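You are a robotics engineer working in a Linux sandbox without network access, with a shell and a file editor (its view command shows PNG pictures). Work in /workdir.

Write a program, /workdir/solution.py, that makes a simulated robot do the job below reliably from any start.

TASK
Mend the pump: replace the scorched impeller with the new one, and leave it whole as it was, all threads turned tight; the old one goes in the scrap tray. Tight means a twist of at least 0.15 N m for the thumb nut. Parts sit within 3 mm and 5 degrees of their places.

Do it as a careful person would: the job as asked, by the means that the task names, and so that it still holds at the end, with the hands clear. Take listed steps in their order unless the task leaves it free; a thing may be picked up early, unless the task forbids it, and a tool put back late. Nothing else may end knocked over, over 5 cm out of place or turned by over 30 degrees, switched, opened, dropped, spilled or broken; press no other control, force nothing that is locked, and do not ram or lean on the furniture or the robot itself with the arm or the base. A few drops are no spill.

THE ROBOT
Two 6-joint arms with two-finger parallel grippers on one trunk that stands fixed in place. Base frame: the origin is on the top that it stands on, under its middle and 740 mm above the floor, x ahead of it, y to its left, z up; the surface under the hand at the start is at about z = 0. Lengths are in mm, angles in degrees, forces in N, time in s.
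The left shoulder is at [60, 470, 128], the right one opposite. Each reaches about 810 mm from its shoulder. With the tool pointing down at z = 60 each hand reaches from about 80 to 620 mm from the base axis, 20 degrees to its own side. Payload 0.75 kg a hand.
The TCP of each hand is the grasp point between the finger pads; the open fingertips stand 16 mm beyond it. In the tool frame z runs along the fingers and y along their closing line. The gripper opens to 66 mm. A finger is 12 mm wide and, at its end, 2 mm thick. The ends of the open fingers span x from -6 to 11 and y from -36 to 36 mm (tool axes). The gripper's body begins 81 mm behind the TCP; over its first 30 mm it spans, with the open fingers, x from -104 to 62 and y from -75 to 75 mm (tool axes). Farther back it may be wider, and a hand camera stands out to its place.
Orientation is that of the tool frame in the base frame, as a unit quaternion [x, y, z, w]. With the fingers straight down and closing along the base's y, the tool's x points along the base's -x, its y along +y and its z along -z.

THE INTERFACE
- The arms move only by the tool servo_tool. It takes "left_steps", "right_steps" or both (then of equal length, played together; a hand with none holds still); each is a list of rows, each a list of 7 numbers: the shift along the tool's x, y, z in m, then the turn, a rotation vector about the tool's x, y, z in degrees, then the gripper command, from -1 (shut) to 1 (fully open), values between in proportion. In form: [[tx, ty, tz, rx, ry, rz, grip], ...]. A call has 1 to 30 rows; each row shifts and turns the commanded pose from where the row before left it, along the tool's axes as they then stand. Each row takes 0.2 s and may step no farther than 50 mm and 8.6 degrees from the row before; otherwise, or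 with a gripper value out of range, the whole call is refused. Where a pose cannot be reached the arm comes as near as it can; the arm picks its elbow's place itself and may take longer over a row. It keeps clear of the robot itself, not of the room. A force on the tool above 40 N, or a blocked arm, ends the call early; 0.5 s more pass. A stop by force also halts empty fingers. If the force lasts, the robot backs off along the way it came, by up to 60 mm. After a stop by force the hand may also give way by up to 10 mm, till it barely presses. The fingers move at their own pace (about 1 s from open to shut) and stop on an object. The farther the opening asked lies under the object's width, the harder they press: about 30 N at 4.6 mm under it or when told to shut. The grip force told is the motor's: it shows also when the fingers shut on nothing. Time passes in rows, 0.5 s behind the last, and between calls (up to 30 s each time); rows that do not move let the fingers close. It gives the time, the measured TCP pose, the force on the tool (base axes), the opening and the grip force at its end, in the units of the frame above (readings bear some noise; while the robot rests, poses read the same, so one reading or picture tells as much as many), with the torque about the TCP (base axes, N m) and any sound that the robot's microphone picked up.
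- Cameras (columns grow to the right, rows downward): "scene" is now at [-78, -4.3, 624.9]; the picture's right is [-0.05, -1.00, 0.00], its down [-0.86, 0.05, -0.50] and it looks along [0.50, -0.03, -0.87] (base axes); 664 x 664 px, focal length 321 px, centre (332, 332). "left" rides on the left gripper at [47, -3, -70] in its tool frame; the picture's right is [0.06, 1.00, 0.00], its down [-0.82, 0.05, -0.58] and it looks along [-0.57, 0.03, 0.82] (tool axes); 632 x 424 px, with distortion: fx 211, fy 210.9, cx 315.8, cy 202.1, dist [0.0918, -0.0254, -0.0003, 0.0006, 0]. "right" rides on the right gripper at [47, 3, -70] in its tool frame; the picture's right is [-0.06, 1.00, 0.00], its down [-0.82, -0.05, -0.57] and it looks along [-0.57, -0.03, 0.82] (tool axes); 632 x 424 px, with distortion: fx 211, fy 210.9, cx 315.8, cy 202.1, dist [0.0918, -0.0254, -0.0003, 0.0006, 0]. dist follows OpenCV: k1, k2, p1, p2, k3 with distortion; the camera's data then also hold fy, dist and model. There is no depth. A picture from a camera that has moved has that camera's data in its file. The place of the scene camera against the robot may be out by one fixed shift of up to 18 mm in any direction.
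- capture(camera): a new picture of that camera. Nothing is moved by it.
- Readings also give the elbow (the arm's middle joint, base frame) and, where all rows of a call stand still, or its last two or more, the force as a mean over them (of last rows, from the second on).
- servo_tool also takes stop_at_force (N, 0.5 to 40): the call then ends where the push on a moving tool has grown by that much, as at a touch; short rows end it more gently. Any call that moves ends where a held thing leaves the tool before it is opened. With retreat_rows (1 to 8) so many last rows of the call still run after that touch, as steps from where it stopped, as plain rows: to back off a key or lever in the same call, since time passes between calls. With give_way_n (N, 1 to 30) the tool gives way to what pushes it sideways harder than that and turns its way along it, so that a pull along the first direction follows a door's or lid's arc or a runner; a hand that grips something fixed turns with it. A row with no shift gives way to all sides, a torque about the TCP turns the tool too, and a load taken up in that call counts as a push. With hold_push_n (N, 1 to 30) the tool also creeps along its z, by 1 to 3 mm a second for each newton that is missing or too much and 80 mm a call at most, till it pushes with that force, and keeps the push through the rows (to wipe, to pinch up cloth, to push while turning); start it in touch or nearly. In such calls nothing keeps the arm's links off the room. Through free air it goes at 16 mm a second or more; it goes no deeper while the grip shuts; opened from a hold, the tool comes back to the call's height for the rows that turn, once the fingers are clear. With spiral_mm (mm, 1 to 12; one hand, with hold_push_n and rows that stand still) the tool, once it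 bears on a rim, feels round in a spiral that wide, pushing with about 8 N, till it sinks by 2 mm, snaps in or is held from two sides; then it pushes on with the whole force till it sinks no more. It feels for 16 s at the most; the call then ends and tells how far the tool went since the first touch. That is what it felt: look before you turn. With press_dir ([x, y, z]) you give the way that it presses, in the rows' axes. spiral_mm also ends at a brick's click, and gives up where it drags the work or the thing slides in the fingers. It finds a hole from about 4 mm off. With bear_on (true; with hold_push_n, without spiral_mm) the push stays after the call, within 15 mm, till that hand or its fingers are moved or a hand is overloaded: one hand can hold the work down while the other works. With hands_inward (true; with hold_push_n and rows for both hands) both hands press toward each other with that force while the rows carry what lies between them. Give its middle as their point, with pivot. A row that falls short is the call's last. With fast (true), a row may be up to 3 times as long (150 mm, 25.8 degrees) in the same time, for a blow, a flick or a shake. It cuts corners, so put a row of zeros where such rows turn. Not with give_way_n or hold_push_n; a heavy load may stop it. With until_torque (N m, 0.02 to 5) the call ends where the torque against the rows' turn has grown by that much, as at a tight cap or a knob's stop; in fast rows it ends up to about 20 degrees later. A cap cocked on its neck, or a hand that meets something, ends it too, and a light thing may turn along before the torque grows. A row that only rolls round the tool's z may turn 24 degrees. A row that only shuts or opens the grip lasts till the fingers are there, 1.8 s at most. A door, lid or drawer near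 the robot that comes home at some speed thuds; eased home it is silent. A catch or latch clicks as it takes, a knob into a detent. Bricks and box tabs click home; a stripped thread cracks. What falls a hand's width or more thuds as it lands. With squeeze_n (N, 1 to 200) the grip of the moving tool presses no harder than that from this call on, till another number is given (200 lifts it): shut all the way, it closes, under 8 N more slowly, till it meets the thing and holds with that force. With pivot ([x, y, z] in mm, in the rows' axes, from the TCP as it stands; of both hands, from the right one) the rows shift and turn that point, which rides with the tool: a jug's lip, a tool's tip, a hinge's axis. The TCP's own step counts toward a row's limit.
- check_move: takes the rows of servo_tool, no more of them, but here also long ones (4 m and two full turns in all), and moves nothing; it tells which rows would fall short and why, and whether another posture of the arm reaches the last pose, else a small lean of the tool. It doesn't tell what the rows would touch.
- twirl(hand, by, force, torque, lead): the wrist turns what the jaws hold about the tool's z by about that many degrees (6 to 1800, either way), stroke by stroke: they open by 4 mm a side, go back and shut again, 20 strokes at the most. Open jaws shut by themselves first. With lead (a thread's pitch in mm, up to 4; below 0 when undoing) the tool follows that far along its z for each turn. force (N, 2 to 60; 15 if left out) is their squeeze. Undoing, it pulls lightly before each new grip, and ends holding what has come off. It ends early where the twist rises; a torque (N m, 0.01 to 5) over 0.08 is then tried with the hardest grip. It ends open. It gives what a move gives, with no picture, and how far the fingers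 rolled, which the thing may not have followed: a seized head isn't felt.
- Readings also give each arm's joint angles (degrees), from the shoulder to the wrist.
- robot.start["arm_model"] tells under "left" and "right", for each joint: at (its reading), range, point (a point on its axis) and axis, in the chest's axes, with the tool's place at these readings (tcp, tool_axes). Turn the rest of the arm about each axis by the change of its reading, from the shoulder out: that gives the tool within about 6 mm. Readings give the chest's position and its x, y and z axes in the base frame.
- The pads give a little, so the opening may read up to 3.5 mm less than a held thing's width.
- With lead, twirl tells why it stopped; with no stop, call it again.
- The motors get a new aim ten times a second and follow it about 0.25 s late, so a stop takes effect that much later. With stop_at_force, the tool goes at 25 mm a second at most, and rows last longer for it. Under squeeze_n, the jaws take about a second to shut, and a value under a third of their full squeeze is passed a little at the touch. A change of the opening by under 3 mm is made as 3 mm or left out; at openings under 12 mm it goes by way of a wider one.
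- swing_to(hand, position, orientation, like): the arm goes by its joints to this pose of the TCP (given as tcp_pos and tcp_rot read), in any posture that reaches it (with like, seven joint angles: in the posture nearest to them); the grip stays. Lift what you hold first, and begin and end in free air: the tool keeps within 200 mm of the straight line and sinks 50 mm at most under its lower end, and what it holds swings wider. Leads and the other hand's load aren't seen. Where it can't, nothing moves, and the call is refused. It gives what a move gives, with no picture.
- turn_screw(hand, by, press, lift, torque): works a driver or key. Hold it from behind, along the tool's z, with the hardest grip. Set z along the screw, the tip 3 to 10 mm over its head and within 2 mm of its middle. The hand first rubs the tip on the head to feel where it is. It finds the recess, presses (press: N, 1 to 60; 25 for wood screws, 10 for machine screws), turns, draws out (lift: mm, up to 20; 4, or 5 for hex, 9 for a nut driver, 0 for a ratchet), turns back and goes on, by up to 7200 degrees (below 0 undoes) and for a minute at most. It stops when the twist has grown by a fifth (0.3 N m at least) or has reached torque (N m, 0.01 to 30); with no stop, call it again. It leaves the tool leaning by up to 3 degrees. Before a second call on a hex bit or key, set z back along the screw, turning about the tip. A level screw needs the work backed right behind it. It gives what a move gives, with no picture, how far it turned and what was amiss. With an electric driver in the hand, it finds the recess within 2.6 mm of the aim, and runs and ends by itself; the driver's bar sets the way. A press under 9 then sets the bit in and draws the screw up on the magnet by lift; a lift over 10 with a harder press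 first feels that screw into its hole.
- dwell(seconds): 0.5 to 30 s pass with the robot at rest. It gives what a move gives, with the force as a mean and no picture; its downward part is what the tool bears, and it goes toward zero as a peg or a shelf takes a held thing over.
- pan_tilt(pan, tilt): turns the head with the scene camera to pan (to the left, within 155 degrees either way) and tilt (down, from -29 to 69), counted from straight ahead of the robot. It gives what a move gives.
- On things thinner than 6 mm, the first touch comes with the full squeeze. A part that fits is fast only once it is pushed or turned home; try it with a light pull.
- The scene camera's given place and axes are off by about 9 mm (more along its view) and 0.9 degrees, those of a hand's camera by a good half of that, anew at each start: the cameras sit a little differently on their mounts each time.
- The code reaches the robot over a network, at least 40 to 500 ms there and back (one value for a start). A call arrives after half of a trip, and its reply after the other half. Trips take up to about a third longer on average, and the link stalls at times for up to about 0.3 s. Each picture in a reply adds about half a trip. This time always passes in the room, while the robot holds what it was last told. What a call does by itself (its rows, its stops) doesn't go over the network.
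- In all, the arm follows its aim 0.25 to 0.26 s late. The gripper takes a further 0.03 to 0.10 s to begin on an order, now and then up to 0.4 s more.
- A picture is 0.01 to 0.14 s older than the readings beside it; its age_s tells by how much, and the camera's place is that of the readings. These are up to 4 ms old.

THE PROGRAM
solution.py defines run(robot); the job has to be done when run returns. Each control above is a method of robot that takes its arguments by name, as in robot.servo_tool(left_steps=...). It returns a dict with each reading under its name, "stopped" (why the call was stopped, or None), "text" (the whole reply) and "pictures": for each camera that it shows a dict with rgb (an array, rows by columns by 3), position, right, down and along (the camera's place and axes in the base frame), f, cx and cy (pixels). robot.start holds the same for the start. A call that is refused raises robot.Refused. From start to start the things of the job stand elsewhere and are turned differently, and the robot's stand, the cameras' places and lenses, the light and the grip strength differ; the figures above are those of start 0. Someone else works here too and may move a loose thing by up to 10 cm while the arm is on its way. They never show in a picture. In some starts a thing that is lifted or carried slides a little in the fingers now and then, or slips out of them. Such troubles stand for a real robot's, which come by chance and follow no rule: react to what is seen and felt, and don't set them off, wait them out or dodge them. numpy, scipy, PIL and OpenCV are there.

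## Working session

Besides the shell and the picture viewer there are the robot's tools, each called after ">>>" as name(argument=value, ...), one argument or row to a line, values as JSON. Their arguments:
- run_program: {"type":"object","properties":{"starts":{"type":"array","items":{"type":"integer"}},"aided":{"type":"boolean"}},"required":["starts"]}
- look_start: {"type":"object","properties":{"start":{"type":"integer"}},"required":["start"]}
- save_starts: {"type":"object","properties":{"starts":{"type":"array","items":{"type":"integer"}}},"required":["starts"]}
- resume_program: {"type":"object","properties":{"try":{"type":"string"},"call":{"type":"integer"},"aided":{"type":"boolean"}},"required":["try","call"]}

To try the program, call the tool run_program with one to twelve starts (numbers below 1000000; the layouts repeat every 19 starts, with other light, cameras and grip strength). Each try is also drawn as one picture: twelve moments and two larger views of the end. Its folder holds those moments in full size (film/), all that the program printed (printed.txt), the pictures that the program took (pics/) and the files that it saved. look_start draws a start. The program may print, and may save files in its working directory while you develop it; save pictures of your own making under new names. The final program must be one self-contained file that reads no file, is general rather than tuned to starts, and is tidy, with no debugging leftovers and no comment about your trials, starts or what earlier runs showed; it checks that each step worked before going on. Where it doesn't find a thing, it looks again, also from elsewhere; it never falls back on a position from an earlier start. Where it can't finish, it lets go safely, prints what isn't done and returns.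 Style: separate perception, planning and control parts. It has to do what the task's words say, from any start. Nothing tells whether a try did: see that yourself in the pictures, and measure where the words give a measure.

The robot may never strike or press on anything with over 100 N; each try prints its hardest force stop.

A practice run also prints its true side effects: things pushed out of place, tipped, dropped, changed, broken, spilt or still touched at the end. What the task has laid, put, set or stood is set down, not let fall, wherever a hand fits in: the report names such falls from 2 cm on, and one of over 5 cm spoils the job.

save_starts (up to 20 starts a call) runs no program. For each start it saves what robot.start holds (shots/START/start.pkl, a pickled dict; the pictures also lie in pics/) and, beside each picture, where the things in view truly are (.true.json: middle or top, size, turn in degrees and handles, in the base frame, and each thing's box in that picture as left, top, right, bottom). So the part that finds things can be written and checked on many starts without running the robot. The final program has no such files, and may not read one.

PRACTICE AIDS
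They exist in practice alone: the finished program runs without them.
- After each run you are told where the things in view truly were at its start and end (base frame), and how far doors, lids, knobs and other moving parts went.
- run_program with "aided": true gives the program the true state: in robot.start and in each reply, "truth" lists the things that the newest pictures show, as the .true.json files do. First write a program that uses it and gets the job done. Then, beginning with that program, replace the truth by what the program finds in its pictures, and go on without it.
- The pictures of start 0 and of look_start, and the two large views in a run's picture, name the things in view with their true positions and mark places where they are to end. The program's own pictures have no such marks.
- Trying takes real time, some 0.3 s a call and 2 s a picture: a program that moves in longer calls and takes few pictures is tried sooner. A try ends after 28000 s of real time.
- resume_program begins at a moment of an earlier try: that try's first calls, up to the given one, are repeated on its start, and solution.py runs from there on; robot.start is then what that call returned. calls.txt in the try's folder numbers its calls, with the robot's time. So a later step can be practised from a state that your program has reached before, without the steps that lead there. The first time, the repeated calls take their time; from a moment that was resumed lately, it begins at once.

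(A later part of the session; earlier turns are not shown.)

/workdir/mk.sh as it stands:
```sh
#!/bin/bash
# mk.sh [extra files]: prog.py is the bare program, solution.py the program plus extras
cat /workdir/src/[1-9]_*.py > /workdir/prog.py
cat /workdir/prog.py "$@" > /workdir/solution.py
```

View /workdir/v/a.png

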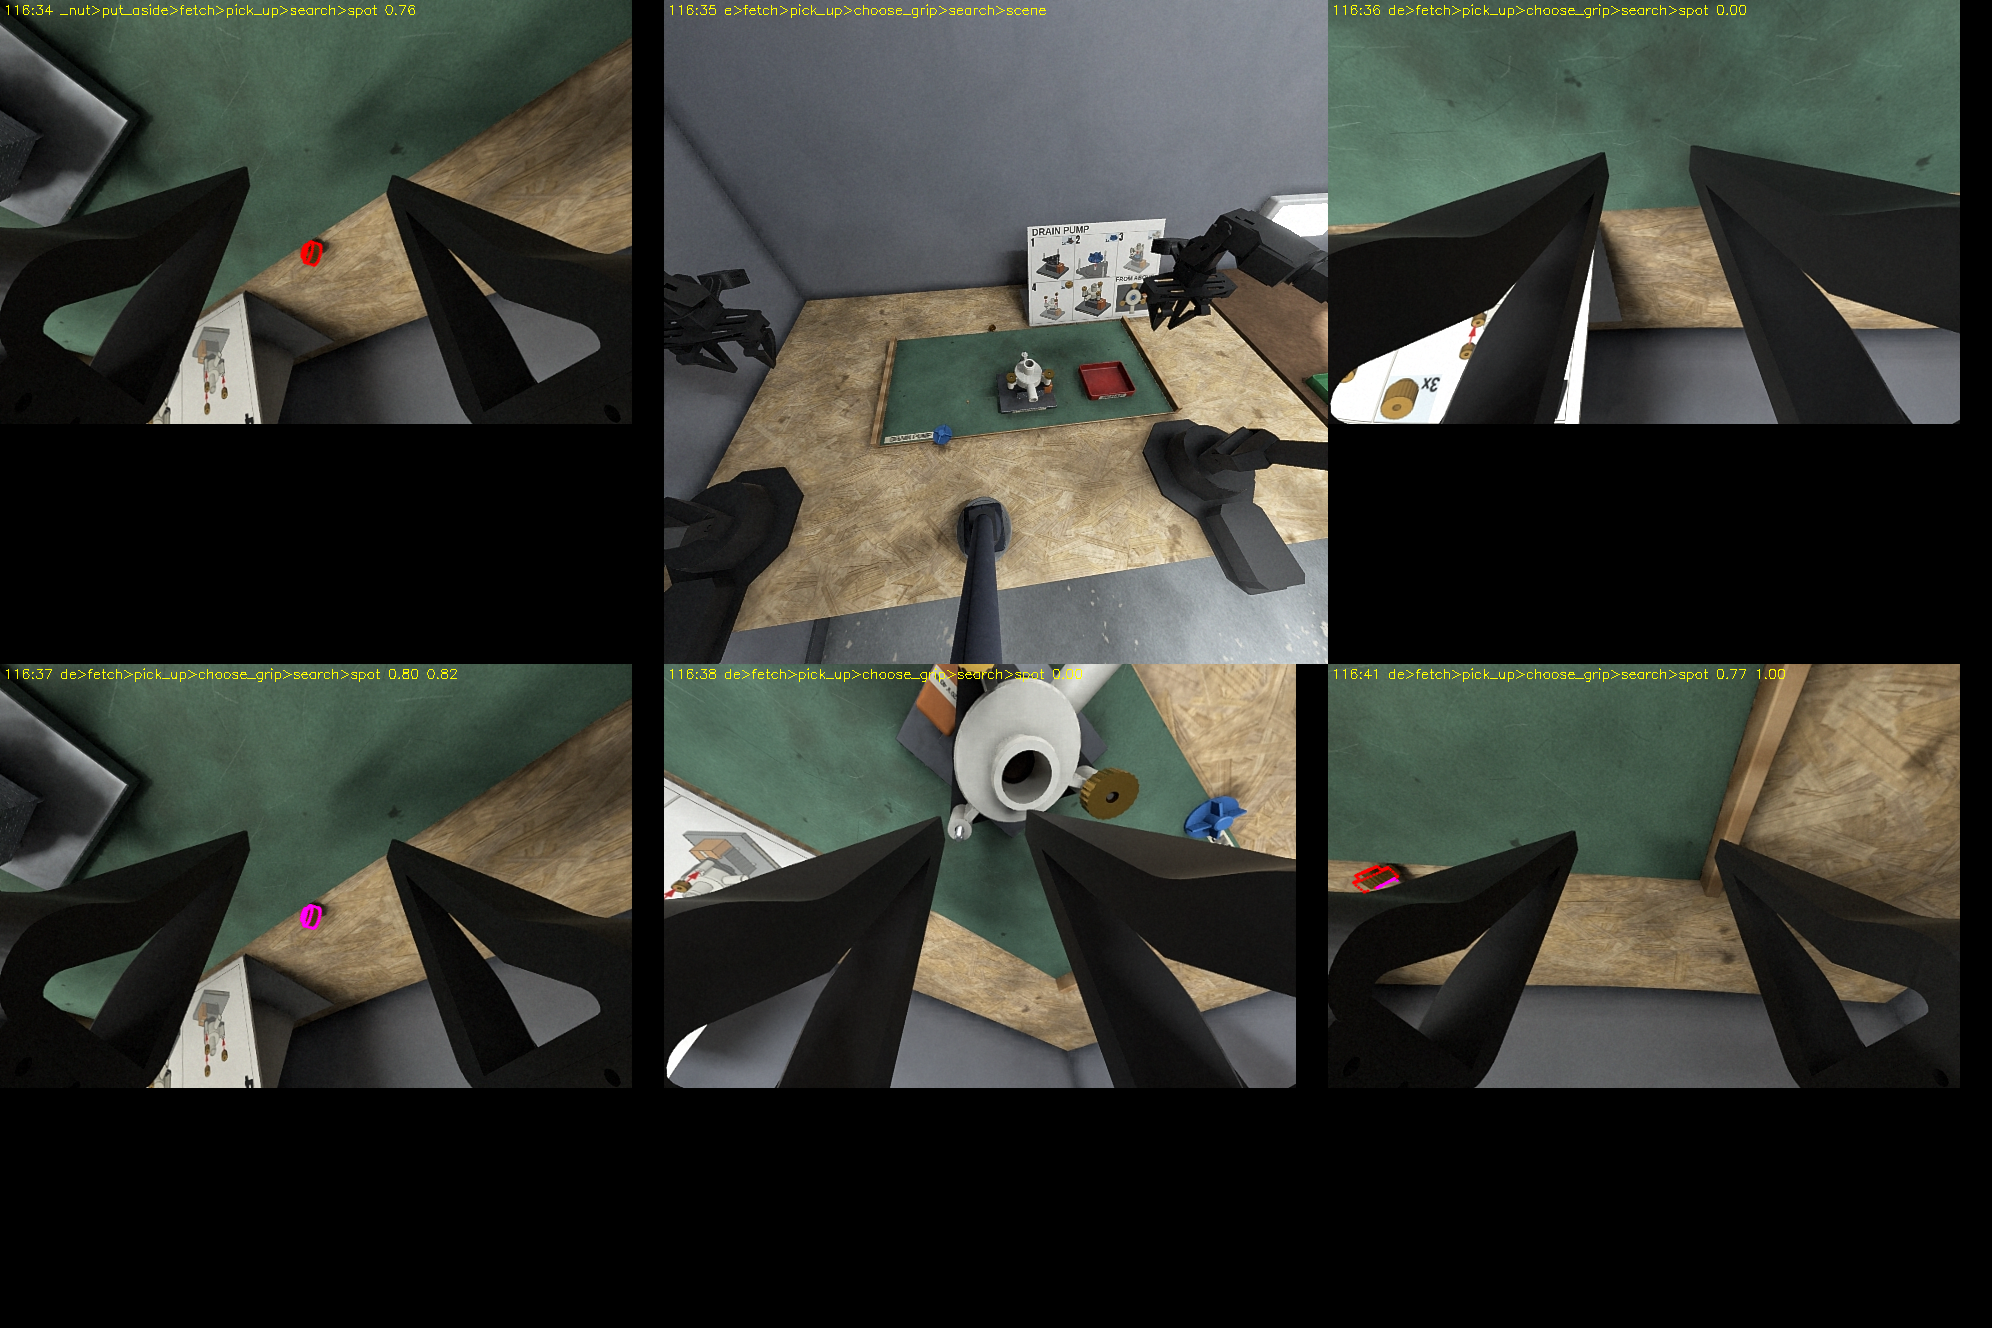

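```bash
cd /workdir && cat src/1_geometry.py src/3_perception.py
```

```text
"""Mends the pump.

The three thumb nuts and the housing come off and are parked on the mat, the scorched impeller goes
into the scrap tray, the new one is pushed onto the shaft, and housing and nuts go back on.

The scene camera tells roughly where things are. For all close work, edge models of the parts are
fitted to the hand camera's pictures, and the pump is the reference that corrects the arms' readings.
Lengths are in mm and angles in degrees; a pose is a 4 x 4 matrix.
"""
import contextlib
import itertools
from dataclasses import dataclass, field
from typing import NamedTuple

import cv2
import numpy as np
from scipy.spatial import cKDTree
from scipy.spatial.transform import Rotation


class Trouble(Exception):
    """The job cannot be finished."""


class Mishap(Trouble):
    """A step went wrong, but may be tried again."""


class Slip(Mishap):
    """A thing has left the fingers."""

    def __init__(self, thing):
        super().__init__(f'the {thing.part.name} slipped out of the fingers')
        self.thing = thing


class Askew(Mishap):
    """A thing is in the fingers, but it is not made out how."""

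    def __init__(self, hand):
        super().__init__(f'the {hand.load.part.name} is not made out in the fingers')
        self.hand = hand


class PumpLost(Mishap):
    """The pump is not seen where it stood."""


# ======================================================================================== geometry

def rot(v):
    return cv2.Rodrigues(np.asarray(v, float))[0]


def rotvec(R):
    return Rotation.from_matrix(R).as_rotvec()


def make(R, p):
    T = np.eye(4)
    T[:3, :3], T[:3, 3] = R, p
    return T


def at(x=0., y=0., z=0., yaw=0.):
    return make(rot([0, 0, np.radians(yaw)]), [x, y, z])


def inv(T):
    return make(T[:3, :3].T, -T[:3, :3].T @ T[:3, 3])


def apply(T, points):
    return np.asarray(points) @ T[:3, :3].T + T[:3, 3]


def unit(v):
    return np.asarray(v, float) / np.linalg.norm(v, axis=-1, keepdims=True)


def beyond(values, limit):
    """By how much each value exceeds the limit, either way."""
    return values - np.clip(values, -limit, limit)


def shifted(T, d):
    return make(T[:3, :3], T[:3, 3] + d)


def raised(T, height):
    return shifted(T, [0, 0, height])


def backed(T, distance):
    """The tool drawn back along its fingers."""
    return T @ at(z=-distance)


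def pitched(angle):
    return make(rot([0, np.radians(angle), 0]), 0)


def nudged(T, x, centre):
    """T shifted by x[:3] and turned about centre by x[3:] (radians), all in its own frame."""
    R = rot(x[3:])
    return T @ make(R, centre - R @ centre + x[:3])


def offset(A, B):
    """The shift and the turn that lead from pose A to pose B, in the outer frame's axes."""
    return np.r_[B[:3, 3] - A[:3, 3], np.degrees(rotvec(B[:3, :3] @ A[:3, :3].T))]


def within(error, tolerance):
    """Whether an offset keeps to a tolerance: sideways, in height, in tilt and in yaw."""
    sizes = np.hypot(*error[:2]), abs(error[2]), np.hypot(*error[3:5]), abs(error[5])
    return bool(np.all(np.less(sizes, tolerance)))


def apart(A, B):
    return float(np.hypot(*(A[:2, 3] - B[:2, 3])))


def yaw_of(T):
    return float(np.degrees(np.arctan2(T[1, 0] - T[0, 1], T[0, 0] + T[1, 1])))


def tilt_of(T):
    return float(np.degrees(np.arccos(np.clip(T[2, 2], -1, 1))))


def skew_of(grip):
    """By how much a grip (or a hold) differs from one that comes straight down on a thing."""
    return 180 - tilt_of(grip)


def upright(T):
    return at(*T[:3, 3], yaw_of(T))


def between(A, B, step, turn):
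    """Poses on the straight way from A to B, at most step mm and turn degrees apart."""
    r, d = rotvec(A[:3, :3].T @ B[:3, :3]), B[:3, 3] - A[:3, 3]
    n = int(np.ceil(max(np.linalg.norm(d) / step, np.degrees(np.linalg.norm(r)) / turn, 1)))
    return [make(A[:3, :3] @ rot(r * i / n), A[:3, 3] + d * i / n) for i in range(1, n + 1)]


def circle(radius, n, span=(0, 360)):
    a = np.radians(span[0] + (span[1] - span[0]) * (np.arange(n) + .5) / n)
    return radius * np.column_stack([np.cos(a), np.sin(a), 0 * a])


def rectangle(x, y, half_x, half_y):
    return np.array([[-1, -1], [1, -1], [1, 1], [-1, 1]]) * [half_x, half_y] + [x, y]


# ====================================================================================== perception

MAT_TINT = np.array([.75, 1, .89])      # the mat's colour in white light
COLOURS = {
    'green': lambda r, g, b: (r < .88 * g) & (b < 1.03 * g) & (g > 20),
    'blue': lambda r, g, b: (b > 1.25 * g) & (b > 1.6 * r) & (b > 30),
    'red': lambda r, g, b: (r > 1.35 * g) & (b > .82 * g) & (r > 30),
    'brown': lambda r, g, b: (r > 1.33 * g) & (r < 2.2 * g) & (b > .55 * g) & (b < .84 * g) & (r > 25),
    'brass': lambda r, g, b: (r > .98 * g) & (r < 1.45 * g) & (b < np.where(g > 200, .72, .57) * g) & (r > 25),
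    'white': lambda r, g, b: (abs(b - g) < .12 * g) & (abs(r - g) < .11 * g) & (g > 100),
    'wood': lambda r, g, b: (r > .9 * g) & (r > 1.1 * b) & (r > 50),
}


def balanced(image):
    """The picture without its colour cast and, if it is dim, brightened. The mat gives both away."""
    pixels = image[::4, ::4].reshape(-1, 3)
    r, g, b = pixels.T
    light = max(float(np.percentile(g, 90)), 10)
    mat = pixels[(r < .85 * g) & (b < 1.03 * g) & (g > min(30, light / 4))]
    if len(mat) < 200:
        return image * max(1, 110 / light)
    gain = max(1, 70 / np.median(mat[:, 1]))
    return image * (gain * MAT_TINT / np.median(mat / mat[:, 1:2], 0)).astype(np.float32)


class View:
    """A picture with its lens, the camera's pose, and a mask of the pixels to leave out."""

    def __init__(self, picture):
        self.image = balanced(cv2.GaussianBlur(picture['rgb'].astype(np.float32), (0, 0), .6))
        self.focal = np.array([picture['f'], picture.get('fy', picture['f'])])
        self.centre = np.array([picture['cx'], picture['cy']])
        self.dist = np.array(picture.get('dist', np.zeros(5)), float)
        axes = np.column_stack([picture['right'], picture['down'], picture['along']])
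        self.pose = make(Rotation.from_matrix(axes).as_matrix(), picture['position'])
        self.hidden = np.zeros(self.image.shape[:2], np.uint8)
        self._edge_maps = None

    @property
    def eye(self):
        return self.pose[:3, 3]

    def depth(self, points):
        return (np.asarray(points) - self.eye) @ self.pose[:3, 2]

    def looks_down_on(self, T):
        return unit(self.eye - T[:3, 3])[2] > .45

    def project(self, points):
        p = apply(inv(self.pose), points)
        x, y = np.clip(p[..., :2].T / np.maximum(p[..., 2], 1), -1.9, 1.9)
        k1, k2, p1, p2, k3 = self.dist
        r2 = x * x + y * y
        s = np.minimum(r2, 3.2)
        k = 1 + s * (k1 + s * (k2 + s * k3))
        u = x * k + 2 * p1 * x * y + p2 * (r2 + 2 * x * x)
        v = y * k + p1 * (r2 + 2 * y * y) + 2 * p2 * x * y
        return np.stack([u, v], -1) * self.focal + self.centre

    def rays(self, pixels):
        K = np.array([[self.focal[0], 0, self.centre[0]], [0, self.focal[1], self.centre[1]], [0, 0, 1]])
        xy = cv2.undistortPoints(np.asarray(pixels, float).reshape(-1, 1, 2), K, self.dist)[:, 0]
        return unit(np.column_stack([xy, np.ones(len(xy))])) @ self.pose[:3, :3].T

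    def on_level(self, pixels, z):
        """Where the pixels' rays meet the level z."""
        rays = self.rays(pixels)
        return self.eye + rays * ((z - self.eye[2]) / np.minimum(rays[:, 2], -.05))[:, None]

    def shows(self, pixels, margin=3):
        size = np.array(self.hidden.shape[::-1])
        inside = ((pixels > margin) & (pixels < size - 1 - margin)).all(1)
        u, v = np.where(inside[:, None], np.rint(pixels), 0).astype(int).T
        return inside & (self.hidden[v, u] == 0)

    def sample(self, pixels):
        u, v = np.moveaxis(np.asarray(pixels, np.float32), -1, 0).copy()
        return cv2.remap(self.image, u, v, cv2.INTER_LINEAR, borderMode=cv2.BORDER_REPLICATE)

    def mask(self, colour):
        return (COLOURS[colour](*np.moveaxis(self.image, -1, 0)) & (self.hidden == 0)).astype(np.uint8)

    def _hide(self, polygon):
        polygon = [np.rint(polygon).astype(np.int32)]
        cv2.fillPoly(self.hidden, polygon, 1)
        cv2.polylines(self.hidden, polygon, True, 1, 4)

    def hide(self, shape, T):
        for hull in shape.hulls:
            self._hide(cv2.convexHull(self.project(apply(T, hull)).astype(np.float32))[:, 0])

    def hide_fingers(self, tool, gap):
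        for corners in finger_shape(gap).hulls:
            p = self.project(apply(tool, corners))
            self._hide([*p[:3], p[2] + 600 * unit(p[3] - p[2]), p[0] + 600 * unit(p[4] - p[0])])

    def edge_maps(self, bins=8):
        """For each direction, how clearly an edge with that normal passes near each pixel."""
        if self._edge_maps is None:
            gx, gy = (cv2.Sobel(self.image, cv2.CV_32F, *d, scale=1 / 8) for d in ((1, 0), (0, 1)))
            xx, yy, xy = (gx * gx).sum(2), (gy * gy).sum(2), (gx * gy).sum(2)
            strength, angle = (xx + yy) / (xx + yy + 100), np.arctan2(2 * xy, xx - yy)
            self._edge_maps = []
            for k in range(bins):
                m = strength * np.maximum(np.cos(angle - 2 * np.pi * k / bins), 0) ** 2
                m = cv2.dilate(m.astype(np.float32), np.ones((2, 2), np.uint8))
                m = cv2.GaussianBlur(m, (0, 0), 1)
                self._edge_maps.append(m - .7 * cv2.blur(m, (15, 15)))
        return self._edge_maps


class Fit(NamedTuple):
    pose: np.ndarray = None
    share: float = 0    # of the model's edge points that lie on edges of the picture
    count: int = 0

    def holds(self, share, count=12):
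        return self.share >= share and self.count >= count


def best_of(fits):
    return max(fits, key=lambda fit: fit.share * fit.count / (fit.count + 10), default=Fit())


def outline(view, shape, T):
    """The shape's edge points that the view shows, with their pixels and their normals there."""
    points, tangents = shape.edges(apply(inv(T), view.eye))
    pixels = view.project(apply(T, points))
    along = view.project(apply(T, points + .1 * tangents)) - pixels
    keep = view.shows(pixels) & (np.hypot(*along.T) > .02) & (view.depth(apply(T, points)) > 10)
    return points[keep], pixels[keep], unit(along[keep])[:, ::-1] * [-1, 1]


def edges_near(view, pixels, normals, reach, count=3, floor=5.):
    """Offsets and strengths of the sharpest changes of colour along each normal."""
    s = np.arange(-reach - 1, reach + 1.01, .5)
    line = pixels[:, None] + s[None, :, None] * normals[:, None]
    along = (normals[:, ::-1] * [1, -1])[:, None]
    strip = sum(view.sample(line + k * along) for k in (-1, 0, 1)) / 3
    slope = np.linalg.norm(strip[:, 2:] - strip[:, :-2], axis=2)
    before, here, after = slope[:, :-2], slope[:, 1:-1], slope[:, 2:]
    peaks = np.where((here >= before) & (here > after) & (here > floor), here, 0)
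    offsets = s[2:-2] + .25 * (before - after) / np.minimum(before - 2 * here + after, -1e-6)
    best = np.argsort(-peaks, 1)[:, :count]
    strengths = np.take_along_axis(peaks, best, 1)
    return np.where(strengths > 0, np.take_along_axis(offsets, best, 1), 1e3), strengths


def fit_edges(sights, T, centre, spread, reaches=(5, 3, 2, 1.5), prior=None):
    """Moves pose T till the edges of each (view, shape) lie on those of the picture.

    spread tells how far off the prior (T if left out) may be: sideways, in height, tilt and yaw.
    reaches tells how many pixels around each edge are searched, round by round.
    """
    prior = T if prior is None else prior
    side, height, tilt, yaw = spread
    stiffness = 1 / np.r_[side, side, height, np.radians([tilt, tilt, yaw])] ** 2
    for reach in reaches:
        seen = [(view, *outline(view, shape, T)) for view, shape in sights]
        seen = [sight for sight in seen if len(sight[1])]
        if sum(len(sight[1]) for sight in seen) < 8:
            return Fit(T)
        pixels, normals = (np.vstack([sight[k] for sight in seen]) for k in (2, 3))
        offsets, strengths = map(np.vstack, zip(*[edges_near(v, p, n, reach) for v, _, p, n in seen]))

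        def across(pose):
            moved = np.vstack([view.project(apply(pose, points)) for view, points, *_ in seen])
            return ((moved - pixels) * normals).sum(1)

        J = np.column_stack([across(nudged(T, d, centre)) / d.sum() for d in np.diag([.05] * 3 + [1e-3] * 3)])
        for width in np.geomspace(reach * .6, max(.45, reach * .15), 6):
            gaps = offsets - across(T)[:, None]
            scores = strengths / (strengths + 15) / (1 + (gaps / width) ** 2) ** 2
            chosen = np.arange(len(gaps)), scores.argmax(1)
            miss, weight = gaps[chosen], scores[chosen] / width ** 2
            back = inv(T) @ prior
            pull = np.r_[apply(back, centre) - centre, rotvec(back[:3, :3])]
            step = np.linalg.solve(J.T @ (J * weight[:, None]) + np.diag(stiffness),
                                   J.T @ (weight * miss) + stiffness * pull)
            T = nudged(T, step, centre)
    hits = abs(miss) < .8
    return Fit(T, float(hits.mean()), int(hits.sum()))


def slide(view, shape, poses, centre, radius, keep=4):
    """Slides each pose's outline over the picture by up to radius pixels; gives the best poses."""
    maps = [np.pad(m, radius) for m in view.edge_maps()]
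    size, found = 2 * radius + 1, []
    for T in poses:
        _, pixels, normals = outline(view, shape, T)
        if len(pixels) < 8:
            continue
        bins = np.rint(np.arctan2(normals[:, 1], normals[:, 0]) / np.pi * len(maps)).astype(int) % len(maps)
        score = sum(maps[k][v:v + size, u:u + size] for (u, v), k in zip(np.rint(pixels).astype(int), bins))
        dv, du = np.unravel_index(score.argmax(), score.shape)
        middle = apply(T, centre)
        ray = view.rays(view.project(middle) + [du - radius, dv - radius])[0]
        moved = view.eye + ray * view.depth(middle) / view.depth(view.eye + ray)
        found.append((score.max() / (len(pixels) + 10), shifted(T, moved - middle)))
    return [T for _, T in sorted(found, key=lambda item: -item[0])[:keep]]


def along_sight(view, T, centre, distances):
    ray = unit(apply(T, centre) - view.eye)
    return [shifted(T, ray * d) for d in distances]


def colour_places(view, part, least=.2):
    """Poses for the part, upright on the mat, wherever a patch of its colour has a likely size."""
    mask = cv2.morphologyEx(view.mask(part.colour), cv2.MORPH_CLOSE, np.ones((3, 3), np.uint8))
    places = []
    for contour in cv2.findContours(mask, cv2.RETR_EXTERNAL, cv2.CHAIN_APPROX_NONE)[0]:
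        if len(contour) < 8:
            continue
        rim = view.on_level(contour[:, 0], MAT_Z + part.middle)[:, :2].astype(np.float32)
        middle, (length, width), yaw = cv2.minAreaRect(rim)
        if length < width:
            length, width, yaw = width, length, yaw + 90
        if least < cv2.contourArea(rim) / part.area < 3 and length < 4 * min(width, part.radius):
            places.append(at(*middle, MAT_Z, yaw))
    return places


def find_mat(view):
    """The pose and the half sizes of the green mat; its x axis points away from the robot."""
    contours = cv2.findContours(view.mask('green'), cv2.RETR_EXTERNAL, cv2.CHAIN_APPROX_NONE)[0]
    if not contours:
        return None
    rim = view.on_level(max(contours, key=cv2.contourArea)[:, 0], MAT_Z)
    middle, size, yaw = cv2.minAreaRect(rim[:, :2].astype(np.float32))
    quarters = round(yaw / 90)
    half = np.roll(size, quarters) / 2
    return (at(*middle, MAT_Z, yaw - 90 * quarters), half) if half.min() > 100 else None


def find_pump(view, shape, is_on_mat):
    """The whole pump in a picture from afar, found by its white housing."""
    fits = []
    for place in colour_places(view, HOUSING):
        top = view.on_level(view.project(apply(place, HOUSING.centre)), HOUSING_SEAT[2, 3] + HOUSING.middle)[0]
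        if is_on_mat(top):
            turns = [T for yaw in range(0, 360, 10)
                     for T in along_sight(view, at(*top[:2], 0, yaw), MOTOR_CENTRE, (-25, 0, 25))]
            fits += [fit_edges([(view, shape)], T, MOTOR_CENTRE, (20, 20, 1, 10), (3, 3, 2, 2, 1.5))
                     for T in slide(view, shape, turns, MOTOR_CENTRE, 12, keep=12)]
    return best_of(fits)


def find_pump_near(view, shape, pose):
    """The pump, whole or not, in a picture from afar, up to two hands' widths from a pose."""
    turns = [pose @ at(x, y, 0, yaw) for x in (-60, 60) for y in (-60, 60) for yaw in range(-48, 49, 8)]
    return best_of(fit_edges([(view, shape)], T, MOTOR_CENTRE, (10, 10, 1, 10), (3, 2, 1.5))
                   for T in slide(view, shape, [pose, *turns], MOTOR_CENTRE, 40, keep=10))


def track_pump(view, shape, pose, leeway=0):
    """The pump near a known pose. With leeway, it is searched for that many pixels around."""
    if not leeway:
        return fit_edges([(view, shape)], pose, MOTOR_CENTRE, (3, 3, .8, 1.5), (6, 4, 2, 1.5))
    turns = [T @ at(yaw=yaw) for T in along_sight(view, pose, MOTOR_CENTRE, range(-24, 25, 8))
             for yaw in (-9, -4.5, 0, 4.5, 9)]
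    return best_of(fit_edges([(view, shape)], T, MOTOR_CENTRE, (30, 30, 10, 20), (6, 4, 2, 1.5))
                   for T in slide(view, shape, turns, MOTOR_CENTRE, leeway))


def rightly_turned(view, shape, pose):
    """From afar the pump looks much the same after a third of a turn. Gives the turn that fits a close view best."""
    fit = best_of(track_pump(view, shape, pose @ at(yaw=yaw), 30) for yaw in (0, 120, -120))
    return at(*pose[:3, 3], yaw_of(fit.pose)) if fit.holds(.5, 30) else pose


def track_part(view, part, pose, spread, leeway=0):
    """A part near a known pose. With leeway, it is also searched for that many pixels around."""
    seeds = [pose]
    if leeway:
        seeds += slide(view, part.shape, along_sight(view, pose, part.centre, (-6, 0, 6)), part.centre, leeway, 2)
    return best_of(fit_edges([(view, part.shape)], T, part.centre, spread) for T in seeds)


def levelled(view, part, fit):
    """The fit made upright, unless the part clearly leans."""
    if fit.count and tilt_of(fit.pose) < part.plumb:
        return track_part(view, part, part.stood(fit.pose), (5, 5, .3, 5))
    return fit


def fallen_poses(view, part, place):
    """The ways in which the part may lie on the mat after a fall, in the line of sight to the place."""
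    pixel, poses = view.project(apply(place, part.centre)), []
    for (tilt, spin), yaw in itertools.product(part.falls, range(0, 360, 15)):
        T = part.laid(at(yaw=yaw) @ pitched(tilt) @ at(yaw=spin))
        middle = apply(T, part.centre)
        poses.append(shifted(T, view.on_level(pixel, middle[2])[0] - middle))
    return poses


def which_way_up(view, pose):
    """The fit of a nut that stands on one of its faces. Upside down, its boss shows as a ring on top."""
    fit = track_part(view, NUT, NUT.stood(pose if tilt_of(pose) < 90 else pose @ NUT_FLIP), (10, 10, 1, 15))
    boss = Shape()
    boss.ring([0, 0, NUT.height], 7, 32)
    _, pixels, normals = outline(view, boss, fit.pose)
    if len(pixels) < 8:
        return fit
    strengths = edges_near(view, pixels, normals, 2 * view.focal[0] / view.depth(pose[:3, 3]), floor=0)[1][:, 0]
    if np.percentile(strengths, 75) > 2.5 + .04 * np.median(view.sample(pixels[None]).sum(2)):
        return track_part(view, NUT, fit.pose @ NUT_FLIP, (10, 10, 1, 15))
    return fit


def find_part(view, part, place):
    """A part near a place, however it lies. It is taken to stand upright unless another pose fits clearly better."""
    def best_fit(poses, tilt, keep):
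        return best_of(fit_edges([(view, part.shape)], T, part.centre, (10, 10, tilt, 15), (6, 5, 4, 3, 2, 1.5))
                       for T in slide(view, part.shape, poses, part.centre, 30, keep))

    places = along_sight(view, place, part.centre, (-6, 2, 10))
    best = best_fit([T @ at(yaw=yaw) for T in places for yaw in range(0, part.symmetry, 6)], 1, 6)
    if part is not NUT and best.count and not best.holds(.82):
        turns = [at(yaw=yaw_of(inv(place) @ best.pose) + yaw) for yaw in (-12, -6, 0, 6, 12)]
        leans = np.vstack([circle(np.radians(angle), n) for angle, n in ((3, 4), (8, 6), (16, 8), (28, 10))])
        leaning = best_fit([nudged(T @ turn, np.r_[0, 0, 0, lean], part.centre)
                            for T in places[:2] for turn in turns for lean in leans], 12, 6)
        if leaning.count and leaning.count > best.count * (1 + tilt_of(leaning.pose) / 100):
            best = leaning
    if not best.holds(.92):
        fallen = best_fit(fallen_poses(view, part, place), 8, 16)
        if fallen.count:
            spun = [fallen.pose @ at(yaw=spin) for spin in range(0, part.symmetry, 5)]
            fallen = best_of([fallen, best_fit(spun, 8, 4)])
        if fallen.count * fallen.share > 1.15 * best.count * best.share:
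            best = fallen
    if part is NUT and best.count and abs(tilt_of(best.pose) - 90) > 45:
        return which_way_up(view, best.pose)
    return levelled(view, part, best)


def colour_share(view, part, pose):
    """How much of the part's outline, as far as it is in sight, is filled with its colour."""
    inside = np.zeros_like(view.hidden)
    for hull in part.shape.hulls:
        cv2.fillConvexPoly(inside, cv2.convexHull(np.rint(view.project(apply(pose, hull))).astype(np.int32)), 1)
    inside &= view.hidden == 0
    return (inside & view.mask(part.colour)).sum() / max(inside.sum(), 1)


def convinces(view, part, fit):
    """A very good fit needs no help from the part's colour, which shadow and glare may spoil."""
    return (fit.holds(.8, 45) or fit.holds(.7, 160)
            or fit.holds(.55, 20) and colour_share(view, part, fit.pose) > .25)


def clutter(view):
    """Points of the mat's level where the picture shows wood: pegs, rails and the bench."""
    return view.on_level(np.argwhere(view.mask('wood'))[:, ::-1], MAT_Z)[:, :2]


def find_fingers(sights):
    """Where the fingers truly are, in the frame of the tool as read; sights are (view, gap)."""
    sights = [(view, finger_shape(gap)) for view, gap in sights]
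    (view, shape), tips, told = sights[-1], np.array([0, 0, 10.]), np.eye(4)
    seeds = slide(view, shape, along_sight(view, told, tips, range(-16, 21, 2)), tips, 35)
    return best_of(fit_edges(sights, T, view.eye, (6, 6, .4, .4), (4, 3, 2), told) for T in seeds)
```

```bash
cd /workdir && ./mk.sh && wc -l solution.py && python -m pyflakes solution.py 2>&1 | head; grep -n "open(\|pickle\|truth\|/workdir" solution.py; awk 'length>120' solution.py | wc -l; cp solution.py final_a.py
```

```text
2151 solution.py
python3.13: No module named pyflakes
0
```

>>> run_program(
  starts=[135,136,137,138,139,140,141,142,143,144,145,146],
  aided=false,
)

```text
start 135: the program ran to its end; ended at 375 s after 187 calls; force stops 0; side effects: none; picture: runs/059_start135/film.png
truly, at the start (base frame, mm): pump housing middle [273.0, -130.0, 113.0], turned -90.0 degrees; new impeller middle [191.0, 83.0, 20.0], turned 159.0 degrees; thumb nut middle [327.0, -130.0, 118.0], turned -90.0 degrees; thumb nut middle [259.0, -86.0, 118.0], turned -90.0 degrees; thumb nut middle [259.0, -173.0, 118.0], turned -90.0 degrees; pump scrap top [281.0, -345.0, 15.0], turned -90.0 degrees; scrap tray middle [281.0, -345.0, 25.0], turned -90.0 degrees; pump motor middle [280.0, -130.0, 67.0], turned -90.0 degrees; pump leaflet middle [611.0, -400.0, 133.0], turned -90.0 degrees; pump job board middle [341.0, -130.0, 17.0], turned -90.0 degrees
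truly, at the end (base frame, mm): pump housing middle [273.0, -130.0, 113.0], turned -90.0 degrees; new impeller middle [191.0, 83.0, 20.0], turned 159.0 degrees; thumb nut middle [427.0, -152.0, 18.0], turned 158.0 degrees; thumb nut middle [280.0, -103.0, 118.0], turned -15.0 degrees; thumb nut middle [259.0, -173.0, 118.0], turned -90.0 degrees; pump scrap top [281.0, -345.0, 15.0], turned -90.0 degrees; scrap tray middle [281.0, -345.0, 25.0], turned -90.0 degrees; pump motor middle [280.0, -130.0, 67.0], turned -90.0 degrees; pump job board middle [341.0, -130.0, 17.0], turned -90.0 degrees; pump leaflet middle [611.0, -400.0, 133.0], turned -90.0 degrees
the thumb nut slipped out of the fingers; trying again
Giving up: the thumb nut is not found. Not done: take off nut 2; take off nut 3; take off the housing; put the scorched impeller in the tray; fit the new impeller; put the housing back; tighten nut 1; tighten nut 2; tighten nut 3; check the pump.

start 136: the program ran to its end; ended at 1156 s after 782 calls; force stops 0; side effects: none; picture: runs/059_start136/film.png
truly, at the start (base frame, mm): pump housing middle [273.0, -130.0, 113.0], turned -90.0 degrees; new impeller middle [158.0, -56.0, 13.0], turned -51.0 degrees; thumb nut middle [327.0, -130.0, 118.0], turned -90.0 degrees; thumb nut middle [259.0, -86.0, 118.0], turned -90.0 degrees; thumb nut middle [259.0, -173.0, 118.0], turned -90.0 degrees; pump scrap top [281.0, -345.0, 15.0], turned -90.0 degrees; scrap tray middle [281.0, -345.0, 25.0], turned -90.0 degrees; pump leaflet middle [611.0, -400.0, 133.0], turned -90.0 degrees; pump motor middle [280.0, -130.0, 67.0], turned -90.0 degrees; pump job board middle [341.0, -130.0, 17.0], turned -90.0 degrees
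truly, at the end (base frame, mm): pump housing middle [274.0, -130.0, 113.0], turned -91.0 degrees; thumb nut middle [328.0, -131.0, 118.0], turned -177.0 degrees; thumb nut middle [260.0, -86.0, 118.0], turned -63.0 degrees; thumb nut middle [259.0, -173.0, 118.0], turned 88.0 degrees; scorched impeller middle [284.0, -345.0, 24.0], turned -90.0 degrees; pump scrap top [281.0, -345.0, 15.0], turned -90.0 degrees; scrap tray middle [281.0, -345.0, 25.0], turned -90.0 degrees; pump motor middle [280.0, -130.0, 67.0], turned -91.0 degrees; pump job board middle [341.0, -130.0, 17.0], turned -90.0 degrees; pump leaflet middle [611.0, -400.0, 133.0], turned -90.0 degrees
The pump is mended.

start 137: the program ran to its end; ended at 1592 s after 1060 calls; force stops 0; side effects: none; picture: runs/059_start137/film.png
truly, at the start (base frame, mm): pump housing middle [273.0, 20.0, 113.0], turned -90.0 degrees; new impeller middle [166.0, 72.0, 14.0], turned -67.0 degrees; thumb nut middle [327.0, 20.0, 118.0], turned -90.0 degrees; thumb nut middle [259.0, 64.0, 118.0], turned -90.0 degrees; thumb nut middle [259.0, -23.0, 118.0], turned -90.0 degrees; scorched impeller middle [279.0, 20.0, 98.0], turned -90.0 degrees; pump scrap top [281.0, -195.0, 15.0], turned -90.0 degrees; scrap tray middle [281.0, -195.0, 25.0], turned -90.0 degrees; pump motor middle [280.0, 20.0, 67.0], turned -90.0 degrees; pump job board middle [341.0, 20.0, 17.0], turned -90.0 degrees; pump leaflet middle [611.0, -250.0, 133.0], turned -90.0 degrees
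truly, at the end (base frame, mm): pump housing middle [274.0, 18.0, 113.0], turned -91.0 degrees; thumb nut middle [327.0, 17.0, 118.0], turned -100.0 degrees; thumb nut middle [260.0, 62.0, 118.0], turned -51.0 degrees; thumb nut middle [258.0, -25.0, 118.0], turned -180.0 degrees; scorched impeller middle [287.0, -196.0, 24.0], turned -148.0 degrees; pump scrap top [281.0, -195.0, 15.0], turned -90.0 degrees; scrap tray middle [281.0, -195.0, 25.0], turned -90.0 degrees; pump leaflet middle [611.0, -250.0, 133.0], turned -90.0 degrees; pump motor middle [280.0, 18.0, 67.0], turned -91.0 degrees
the scorched impeller slipped out of the fingers; trying again
the thumb nut slipped out of the fingers; trying again
The pump is mended.

start 138: the program ran to its end; ended at 1263 s after 957 calls; force stops 0; side effects: none; picture: runs/059_start138/film.png
truly, at the start (base frame, mm): pump housing middle [273.0, 20.0, 113.0], turned -90.0 degrees; new impeller middle [246.0, 152.0, 20.0], turned -61.0 degrees; thumb nut middle [327.0, 20.0, 118.0], turned -90.0 degrees; thumb nut middle [259.0, 63.0, 118.0], turned -90.0 degrees; thumb nut middle [259.0, -24.0, 118.0], turned -90.0 degrees; scorched impeller middle [279.0, 20.0, 98.0], turned -90.0 degrees; pump scrap top [281.0, -195.0, 15.0], turned -90.0 degrees; pump motor middle [280.0, 20.0, 67.0], turned -90.0 degrees; scrap tray middle [281.0, -195.0, 25.0], turned -90.0 degrees; pump job board middle [341.0, 20.0, 17.0], turned -90.0 degrees; pump leaflet middle [617.0, -272.0, 133.0], turned -89.0 degrees
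truly, at the end (base frame, mm): pump housing middle [277.0, 20.0, 113.0], turned -91.0 degrees; new impeller middle [282.0, 20.0, 98.0], turned -91.0 degrees; thumb nut middle [330.0, 19.0, 118.0], turned 90.0 degrees; thumb nut middle [263.0, 64.0, 118.0], turned 148.0 degrees; thumb nut middle [261.0, -23.0, 118.0], turned 173.0 degrees; scorched impeller middle [282.0, -197.0, 24.0], turned -90.0 degrees; pump scrap top [281.0, -195.0, 15.0], turned -90.0 degrees; scrap tray middle [281.0, -195.0, 25.0], turned -90.0 degrees; pump leaflet middle [617.0, -272.0, 133.0], turned -89.0 degrees; pump motor middle [283.0, 20.0, 67.0], turned -91.0 degrees
The pump is mended.

start 139: the program ran to its end; ended at 1488 s after 898 calls; force stops 0; side effects: none; picture: runs/059_start139/film.png
truly, at the start (base frame, mm): pump housing middle [273.0, -130.0, 113.0], turned -90.0 degrees; new impeller middle [231.0, 47.0, 20.0], turned 16.0 degrees; thumb nut middle [327.0, -130.0, 118.0], turned -90.0 degrees; thumb nut middle [259.0, -86.0, 118.0], turned -90.0 degrees; thumb nut middle [259.0, -173.0, 118.0], turned -90.0 degrees; pump scrap top [281.0, -345.0, 15.0], turned -90.0 degrees; scrap tray middle [281.0, -345.0, 25.0], turned -90.0 degrees; pump leaflet middle [617.0, -405.0, 133.0], turned -90.0 degrees; pump motor middle [280.0, -130.0, 67.0], turned -90.0 degrees; pump job board middle [341.0, -130.0, 17.0], turned -90.0 degrees
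truly, at the end (base frame, mm): pump housing middle [274.0, -128.0, 113.0], turned -90.0 degrees; thumb nut middle [327.0, -129.0, 118.0], turned -132.0 degrees; thumb nut middle [259.0, -85.0, 118.0], turned 138.0 degrees; thumb nut middle [259.0, -172.0, 118.0], turned 129.0 degrees; scorched impeller middle [286.0, -345.0, 24.0], turned -90.0 degrees; pump scrap top [282.0, -344.0, 15.0], turned -90.0 degrees; scrap tray middle [282.0, -344.0, 25.0], turned -90.0 degrees; pump motor middle [280.0, -129.0, 67.0], turned -90.0 degrees; pump job board middle [342.0, -129.0, 17.0], turned -90.0 degrees; pump leaflet middle [617.0, -405.0, 133.0], turned -90.0 degrees
The pump is mended.

start 140: the program ran to its end; ended at 1302 s after 900 calls; force stops 0; side effects: none; picture: runs/059_start140/film.png
truly, at the start (base frame, mm): pump housing middle [273.0, 20.0, 113.0], turned -90.0 degrees; new impeller middle [240.0, 134.0, 20.0], turned -135.0 degrees; thumb nut middle [327.0, 20.0, 118.0], turned -90.0 degrees; thumb nut middle [259.0, 64.0, 118.0], turned -90.0 degrees; thumb nut middle [259.0, -23.0, 118.0], turned -90.0 degrees; pump scrap top [281.0, -195.0, 15.0], turned -90.0 degrees; pump motor middle [280.0, 20.0, 67.0], turned -90.0 degrees; scrap tray middle [281.0, -195.0, 25.0], turned -90.0 degrees; pump job board middle [341.0, 20.0, 17.0], turned -90.0 degrees; pump leaflet middle [613.0, -257.0, 133.0], turned -90.0 degrees
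truly, at the end (base frame, mm): pump housing middle [275.0, 18.0, 113.0], turned -91.0 degrees; new impeller middle [281.0, 18.0, 98.0], turned 179.0 degrees; thumb nut middle [329.0, 18.0, 118.0], turned -45.0 degrees; thumb nut middle [261.0, 62.0, 118.0], turned -161.0 degrees; thumb nut middle [260.0, -25.0, 118.0], turned 166.0 degrees; scorched impeller middle [282.0, -196.0, 24.0], turned -90.0 degrees; pump scrap top [281.0, -195.0, 15.0], turned -90.0 degrees; scrap tray middle [281.0, -195.0, 25.0], turned -90.0 degrees; pump leaflet middle [613.0, -257.0, 133.0], turned -90.0 degrees; pump motor middle [281.0, 18.0, 67.0], turned -91.0 degrees
The pump is mended.

start 141: the program ran to its end; ended at 1263 s after 916 calls; force stops 0; side effects: none; picture: runs/059_start141/film.png
truly, at the start (base frame, mm): pump housing middle [273.0, 20.0, 113.0], turned -90.0 degrees; new impeller middle [163.0, 106.0, 14.0], turned -151.0 degrees; thumb nut middle [327.0, 20.0, 118.0], turned -90.0 degrees; thumb nut middle [259.0, 64.0, 118.0], turned -90.0 degrees; thumb nut middle [259.0, -23.0, 118.0], turned -90.0 degrees; pump scrap top [281.0, -195.0, 15.0], turned -90.0 degrees; pump motor middle [280.0, 20.0, 67.0], turned -90.0 degrees; scrap tray middle [281.0, -195.0, 25.0], turned -90.0 degrees; pump job board middle [341.0, 20.0, 17.0], turned -90.0 degrees; pump leaflet middle [617.0, -255.0, 133.0], turned -91.0 degrees
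truly, at the end (base frame, mm): pump housing middle [274.0, 18.0, 113.0], turned -91.0 degrees; new impeller middle [280.0, 18.0, 98.0], turned 179.0 degrees; thumb nut middle [328.0, 18.0, 118.0], turned 83.0 degrees; thumb nut middle [260.0, 62.0, 118.0], turned 154.0 degrees; thumb nut middle [259.0, -25.0, 118.0], turned 165.0 degrees; scorched impeller middle [281.0, -195.0, 24.0], turned -92.0 degrees; pump scrap top [282.0, -196.0, 15.0], turned -90.0 degrees; scrap tray middle [282.0, -196.0, 25.0], turned -90.0 degrees; pump leaflet middle [617.0, -255.0, 133.0], turned -91.0 degrees; pump motor middle [280.0, 18.0, 67.0], turned -91.0 degrees
The pump is mended.

start 142: the program ran to its end; ended at 1379 s after 953 calls; force stops 0; side effects: none; picture: runs/059_start142/film.png
truly, at the start (base frame, mm): pump housing middle [273.0, 20.0, 113.0], turned -90.0 degrees; new impeller middle [170.0, -21.0, 15.0], turned -164.0 degrees; thumb nut middle [327.0, 20.0, 118.0], turned -90.0 degrees; thumb nut middle [259.0, 63.0, 118.0], turned -90.0 degrees; thumb nut middle [259.0, -24.0, 118.0], turned -90.0 degrees; pump scrap top [281.0, -195.0, 15.0], turned -90.0 degrees; scrap tray middle [281.0, -195.0, 25.0], turned -90.0 degrees; pump motor middle [280.0, 20.0, 67.0], turned -90.0 degrees; pump job board middle [341.0, 20.0, 17.0], turned -90.0 degrees; pump leaflet middle [618.0, -232.0, 133.0], turned -89.0 degrees
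truly, at the end (base frame, mm): pump housing middle [272.0, 18.0, 113.0], turned -89.0 degrees; new impeller middle [278.0, 19.0, 98.0], turned -180.0 degrees; thumb nut middle [326.0, 20.0, 118.0], turned -139.0 degrees; thumb nut middle [257.0, 62.0, 118.0], turned 169.0 degrees; thumb nut middle [259.0, -25.0, 118.0], turned -148.0 degrees; scorched impeller middle [282.0, -193.0, 24.0], turned -90.0 degrees; pump scrap top [281.0, -195.0, 15.0], turned -90.0 degrees; scrap tray middle [281.0, -195.0, 25.0], turned -90.0 degrees; pump leaflet middle [618.0, -232.0, 133.0], turned -89.0 degrees; pump motor middle [279.0, 19.0, 67.0], turned -89.0 degrees
the thumb nut slipped out of the fingers; trying again
The pump is mended.

start 143: the program ran to its end; ended at 1239 s after 896 calls; force stops 0; side effects: none; picture: runs/059_start143/film.png
truly, at the start (base frame, mm): pump housing middle [273.0, -30.0, 113.0], turned -90.0 degrees; new impeller middle [201.0, 143.0, 20.0], turned 131.0 degrees; thumb nut middle [327.0, -30.0, 118.0], turned -90.0 degrees; thumb nut middle [259.0, 14.0, 118.0], turned -90.0 degrees; thumb nut middle [259.0, -73.0, 118.0], turned -90.0 degrees; scorched impeller middle [279.0, -30.0, 98.0], turned -90.0 degrees; pump scrap top [281.0, -245.0, 15.0], turned -90.0 degrees; pump motor middle [280.0, -30.0, 67.0], turned -90.0 degrees; scrap tray middle [281.0, -245.0, 25.0], turned -90.0 degrees; pump job board middle [341.0, -30.0, 17.0], turned -90.0 degrees; pump leaflet middle [611.0, -300.0, 133.0], turned -90.0 degrees
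truly, at the end (base frame, mm): pump housing middle [272.0, -27.0, 113.0], turned -92.0 degrees; new impeller middle [278.0, -27.0, 98.0], turned 87.0 degrees; thumb nut middle [326.0, -29.0, 118.0], turned -167.0 degrees; thumb nut middle [259.0, 17.0, 118.0], turned -40.0 degrees; thumb nut middle [256.0, -70.0, 118.0], turned -8.0 degrees; scorched impeller middle [289.0, -241.0, 24.0], turned -90.0 degrees; pump scrap top [281.0, -244.0, 15.0], turned -90.0 degrees; scrap tray middle [281.0, -244.0, 25.0], turned -90.0 degrees; pump leaflet middle [611.0, -300.0, 133.0], turned -90.0 degrees; pump motor middle [279.0, -27.0, 67.0], turned -92.0 degrees; pump job board middle [341.0, -29.0, 17.0], turned -90.0 degrees
The pump is mended.

start 144: the program ran to its end; ended at 1219 s after 894 calls; force stops 0; side effects: none; picture: runs/059_start144/film.png
truly, at the start (base frame, mm): pump housing middle [273.0, 20.0, 113.0], turned -90.0 degrees; new impeller middle [195.0, 158.0, 20.0], turned 23.0 degrees; thumb nut middle [327.0, 20.0, 118.0], turned -90.0 degrees; thumb nut middle [259.0, 63.0, 118.0], turned -90.0 degrees; thumb nut middle [259.0, -24.0, 118.0], turned -90.0 degrees; pump scrap top [281.0, -195.0, 15.0], turned -90.0 degrees; scrap tray middle [281.0, -195.0, 25.0], turned -90.0 degrees; pump motor middle [280.0, 20.0, 67.0], turned -90.0 degrees; pump job board middle [341.0, 20.0, 17.0], turned -90.0 degrees; pump leaflet middle [621.0, -285.0, 133.0], turned -90.0 degrees
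truly, at the end (base frame, mm): pump housing middle [275.0, 18.0, 113.0], turned -91.0 degrees; new impeller middle [280.0, 18.0, 98.0], turned -1.0 degrees; thumb nut middle [328.0, 18.0, 118.0], turned -95.0 degrees; thumb nut middle [261.0, 62.0, 118.0], turned -41.0 degrees; thumb nut middle [259.0, -25.0, 118.0], turned -9.0 degrees; scorched impeller middle [281.0, -196.0, 24.0], turned -90.0 degrees; pump scrap top [281.0, -196.0, 15.0], turned -90.0 degrees; scrap tray middle [281.0, -196.0, 25.0], turned -90.0 degrees; pump leaflet middle [621.0, -285.0, 133.0], turned -90.0 degrees; pump motor middle [281.0, 18.0, 67.0], turned -91.0 degrees
The pump is mended.

start 145: the program ran to its end; ended at 1607 s after 933 calls; force stops 0; side effects: none; picture: runs/059_start145/film.png
truly, at the start (base frame, mm): pump housing middle [273.0, 20.0, 113.0], turned -90.0 degrees; new impeller middle [221.0, 175.0, 20.0], turned -66.0 degrees; thumb nut middle [327.0, 20.0, 118.0], turned -90.0 degrees; thumb nut middle [259.0, 64.0, 118.0], turned -90.0 degrees; thumb nut middle [259.0, -23.0, 118.0], turned -90.0 degrees; scorched impeller middle [279.0, 20.0, 98.0], turned -90.0 degrees; pump scrap top [281.0, -195.0, 15.0], turned -90.0 degrees; pump motor middle [280.0, 20.0, 67.0], turned -90.0 degrees; scrap tray middle [281.0, -195.0, 25.0], turned -90.0 degrees; pump job board middle [341.0, 20.0, 17.0], turned -90.0 degrees; pump leaflet middle [611.0, -250.0, 133.0], turned -90.0 degrees
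truly, at the end (base frame, mm): pump housing middle [274.0, 20.0, 113.0], turned -92.0 degrees; new impeller middle [281.0, 20.0, 98.0], turned -91.0 degrees; thumb nut middle [329.0, 19.0, 118.0], turned -57.0 degrees; thumb nut middle [261.0, 65.0, 118.0], turned -15.0 degrees; thumb nut middle [259.0, -22.0, 118.0], turned 53.0 degrees; scorched impeller middle [283.0, -195.0, 24.0], turned -91.0 degrees; pump scrap top [282.0, -195.0, 15.0], turned -90.0 degrees; scrap tray middle [282.0, -195.0, 25.0], turned -90.0 degrees; pump leaflet middle [611.0, -250.0, 133.0], turned -90.0 degrees; pump motor middle [281.0, 20.0, 67.0], turned -92.0 degrees
The pump is mended.

start 146: the program ran to its end; ended at 1371 s after 876 calls; force stops 0; side effects: none; picture: runs/059_start146/film.png
truly, at the start (base frame, mm): pump housing middle [273.0, 20.0, 113.0], turned -90.0 degrees; new impeller middle [265.0, 252.0, 20.0], turned 124.0 degrees; thumb nut middle [327.0, 20.0, 118.0], turned -90.0 degrees; thumb nut middle [259.0, 64.0, 118.0], turned -90.0 degrees; thumb nut middle [259.0, -23.0, 118.0], turned -90.0 degrees; pump scrap top [281.0, -195.0, 15.0], turned -90.0 degrees; pump motor middle [280.0, 20.0, 67.0], turned -90.0 degrees; scrap tray middle [281.0, -195.0, 25.0], turned -90.0 degrees; pump job board middle [341.0, 20.0, 17.0], turned -90.0 degrees; pump leaflet middle [615.0, -150.0, 133.0], turned -89.0 degrees
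truly, at the end (base frame, mm): pump housing middle [272.0, 19.0, 113.0], turned -91.0 degrees; thumb nut middle [326.0, 18.0, 118.0], turned 126.0 degrees; thumb nut middle [258.0, 63.0, 118.0], turned -24.0 degrees; thumb nut middle [256.0, -24.0, 118.0], turned -117.0 degrees; scorched impeller middle [283.0, -193.0, 24.0], turned -92.0 degrees; pump scrap top [281.0, -195.0, 15.0], turned -90.0 degrees; scrap tray middle [281.0, -195.0, 25.0], turned -90.0 degrees; pump motor middle [278.0, 19.0, 67.0], turned -91.0 degrees; pump leaflet middle [615.0, -150.0, 133.0], turned -89.0 degrees
The pump is mended.
```

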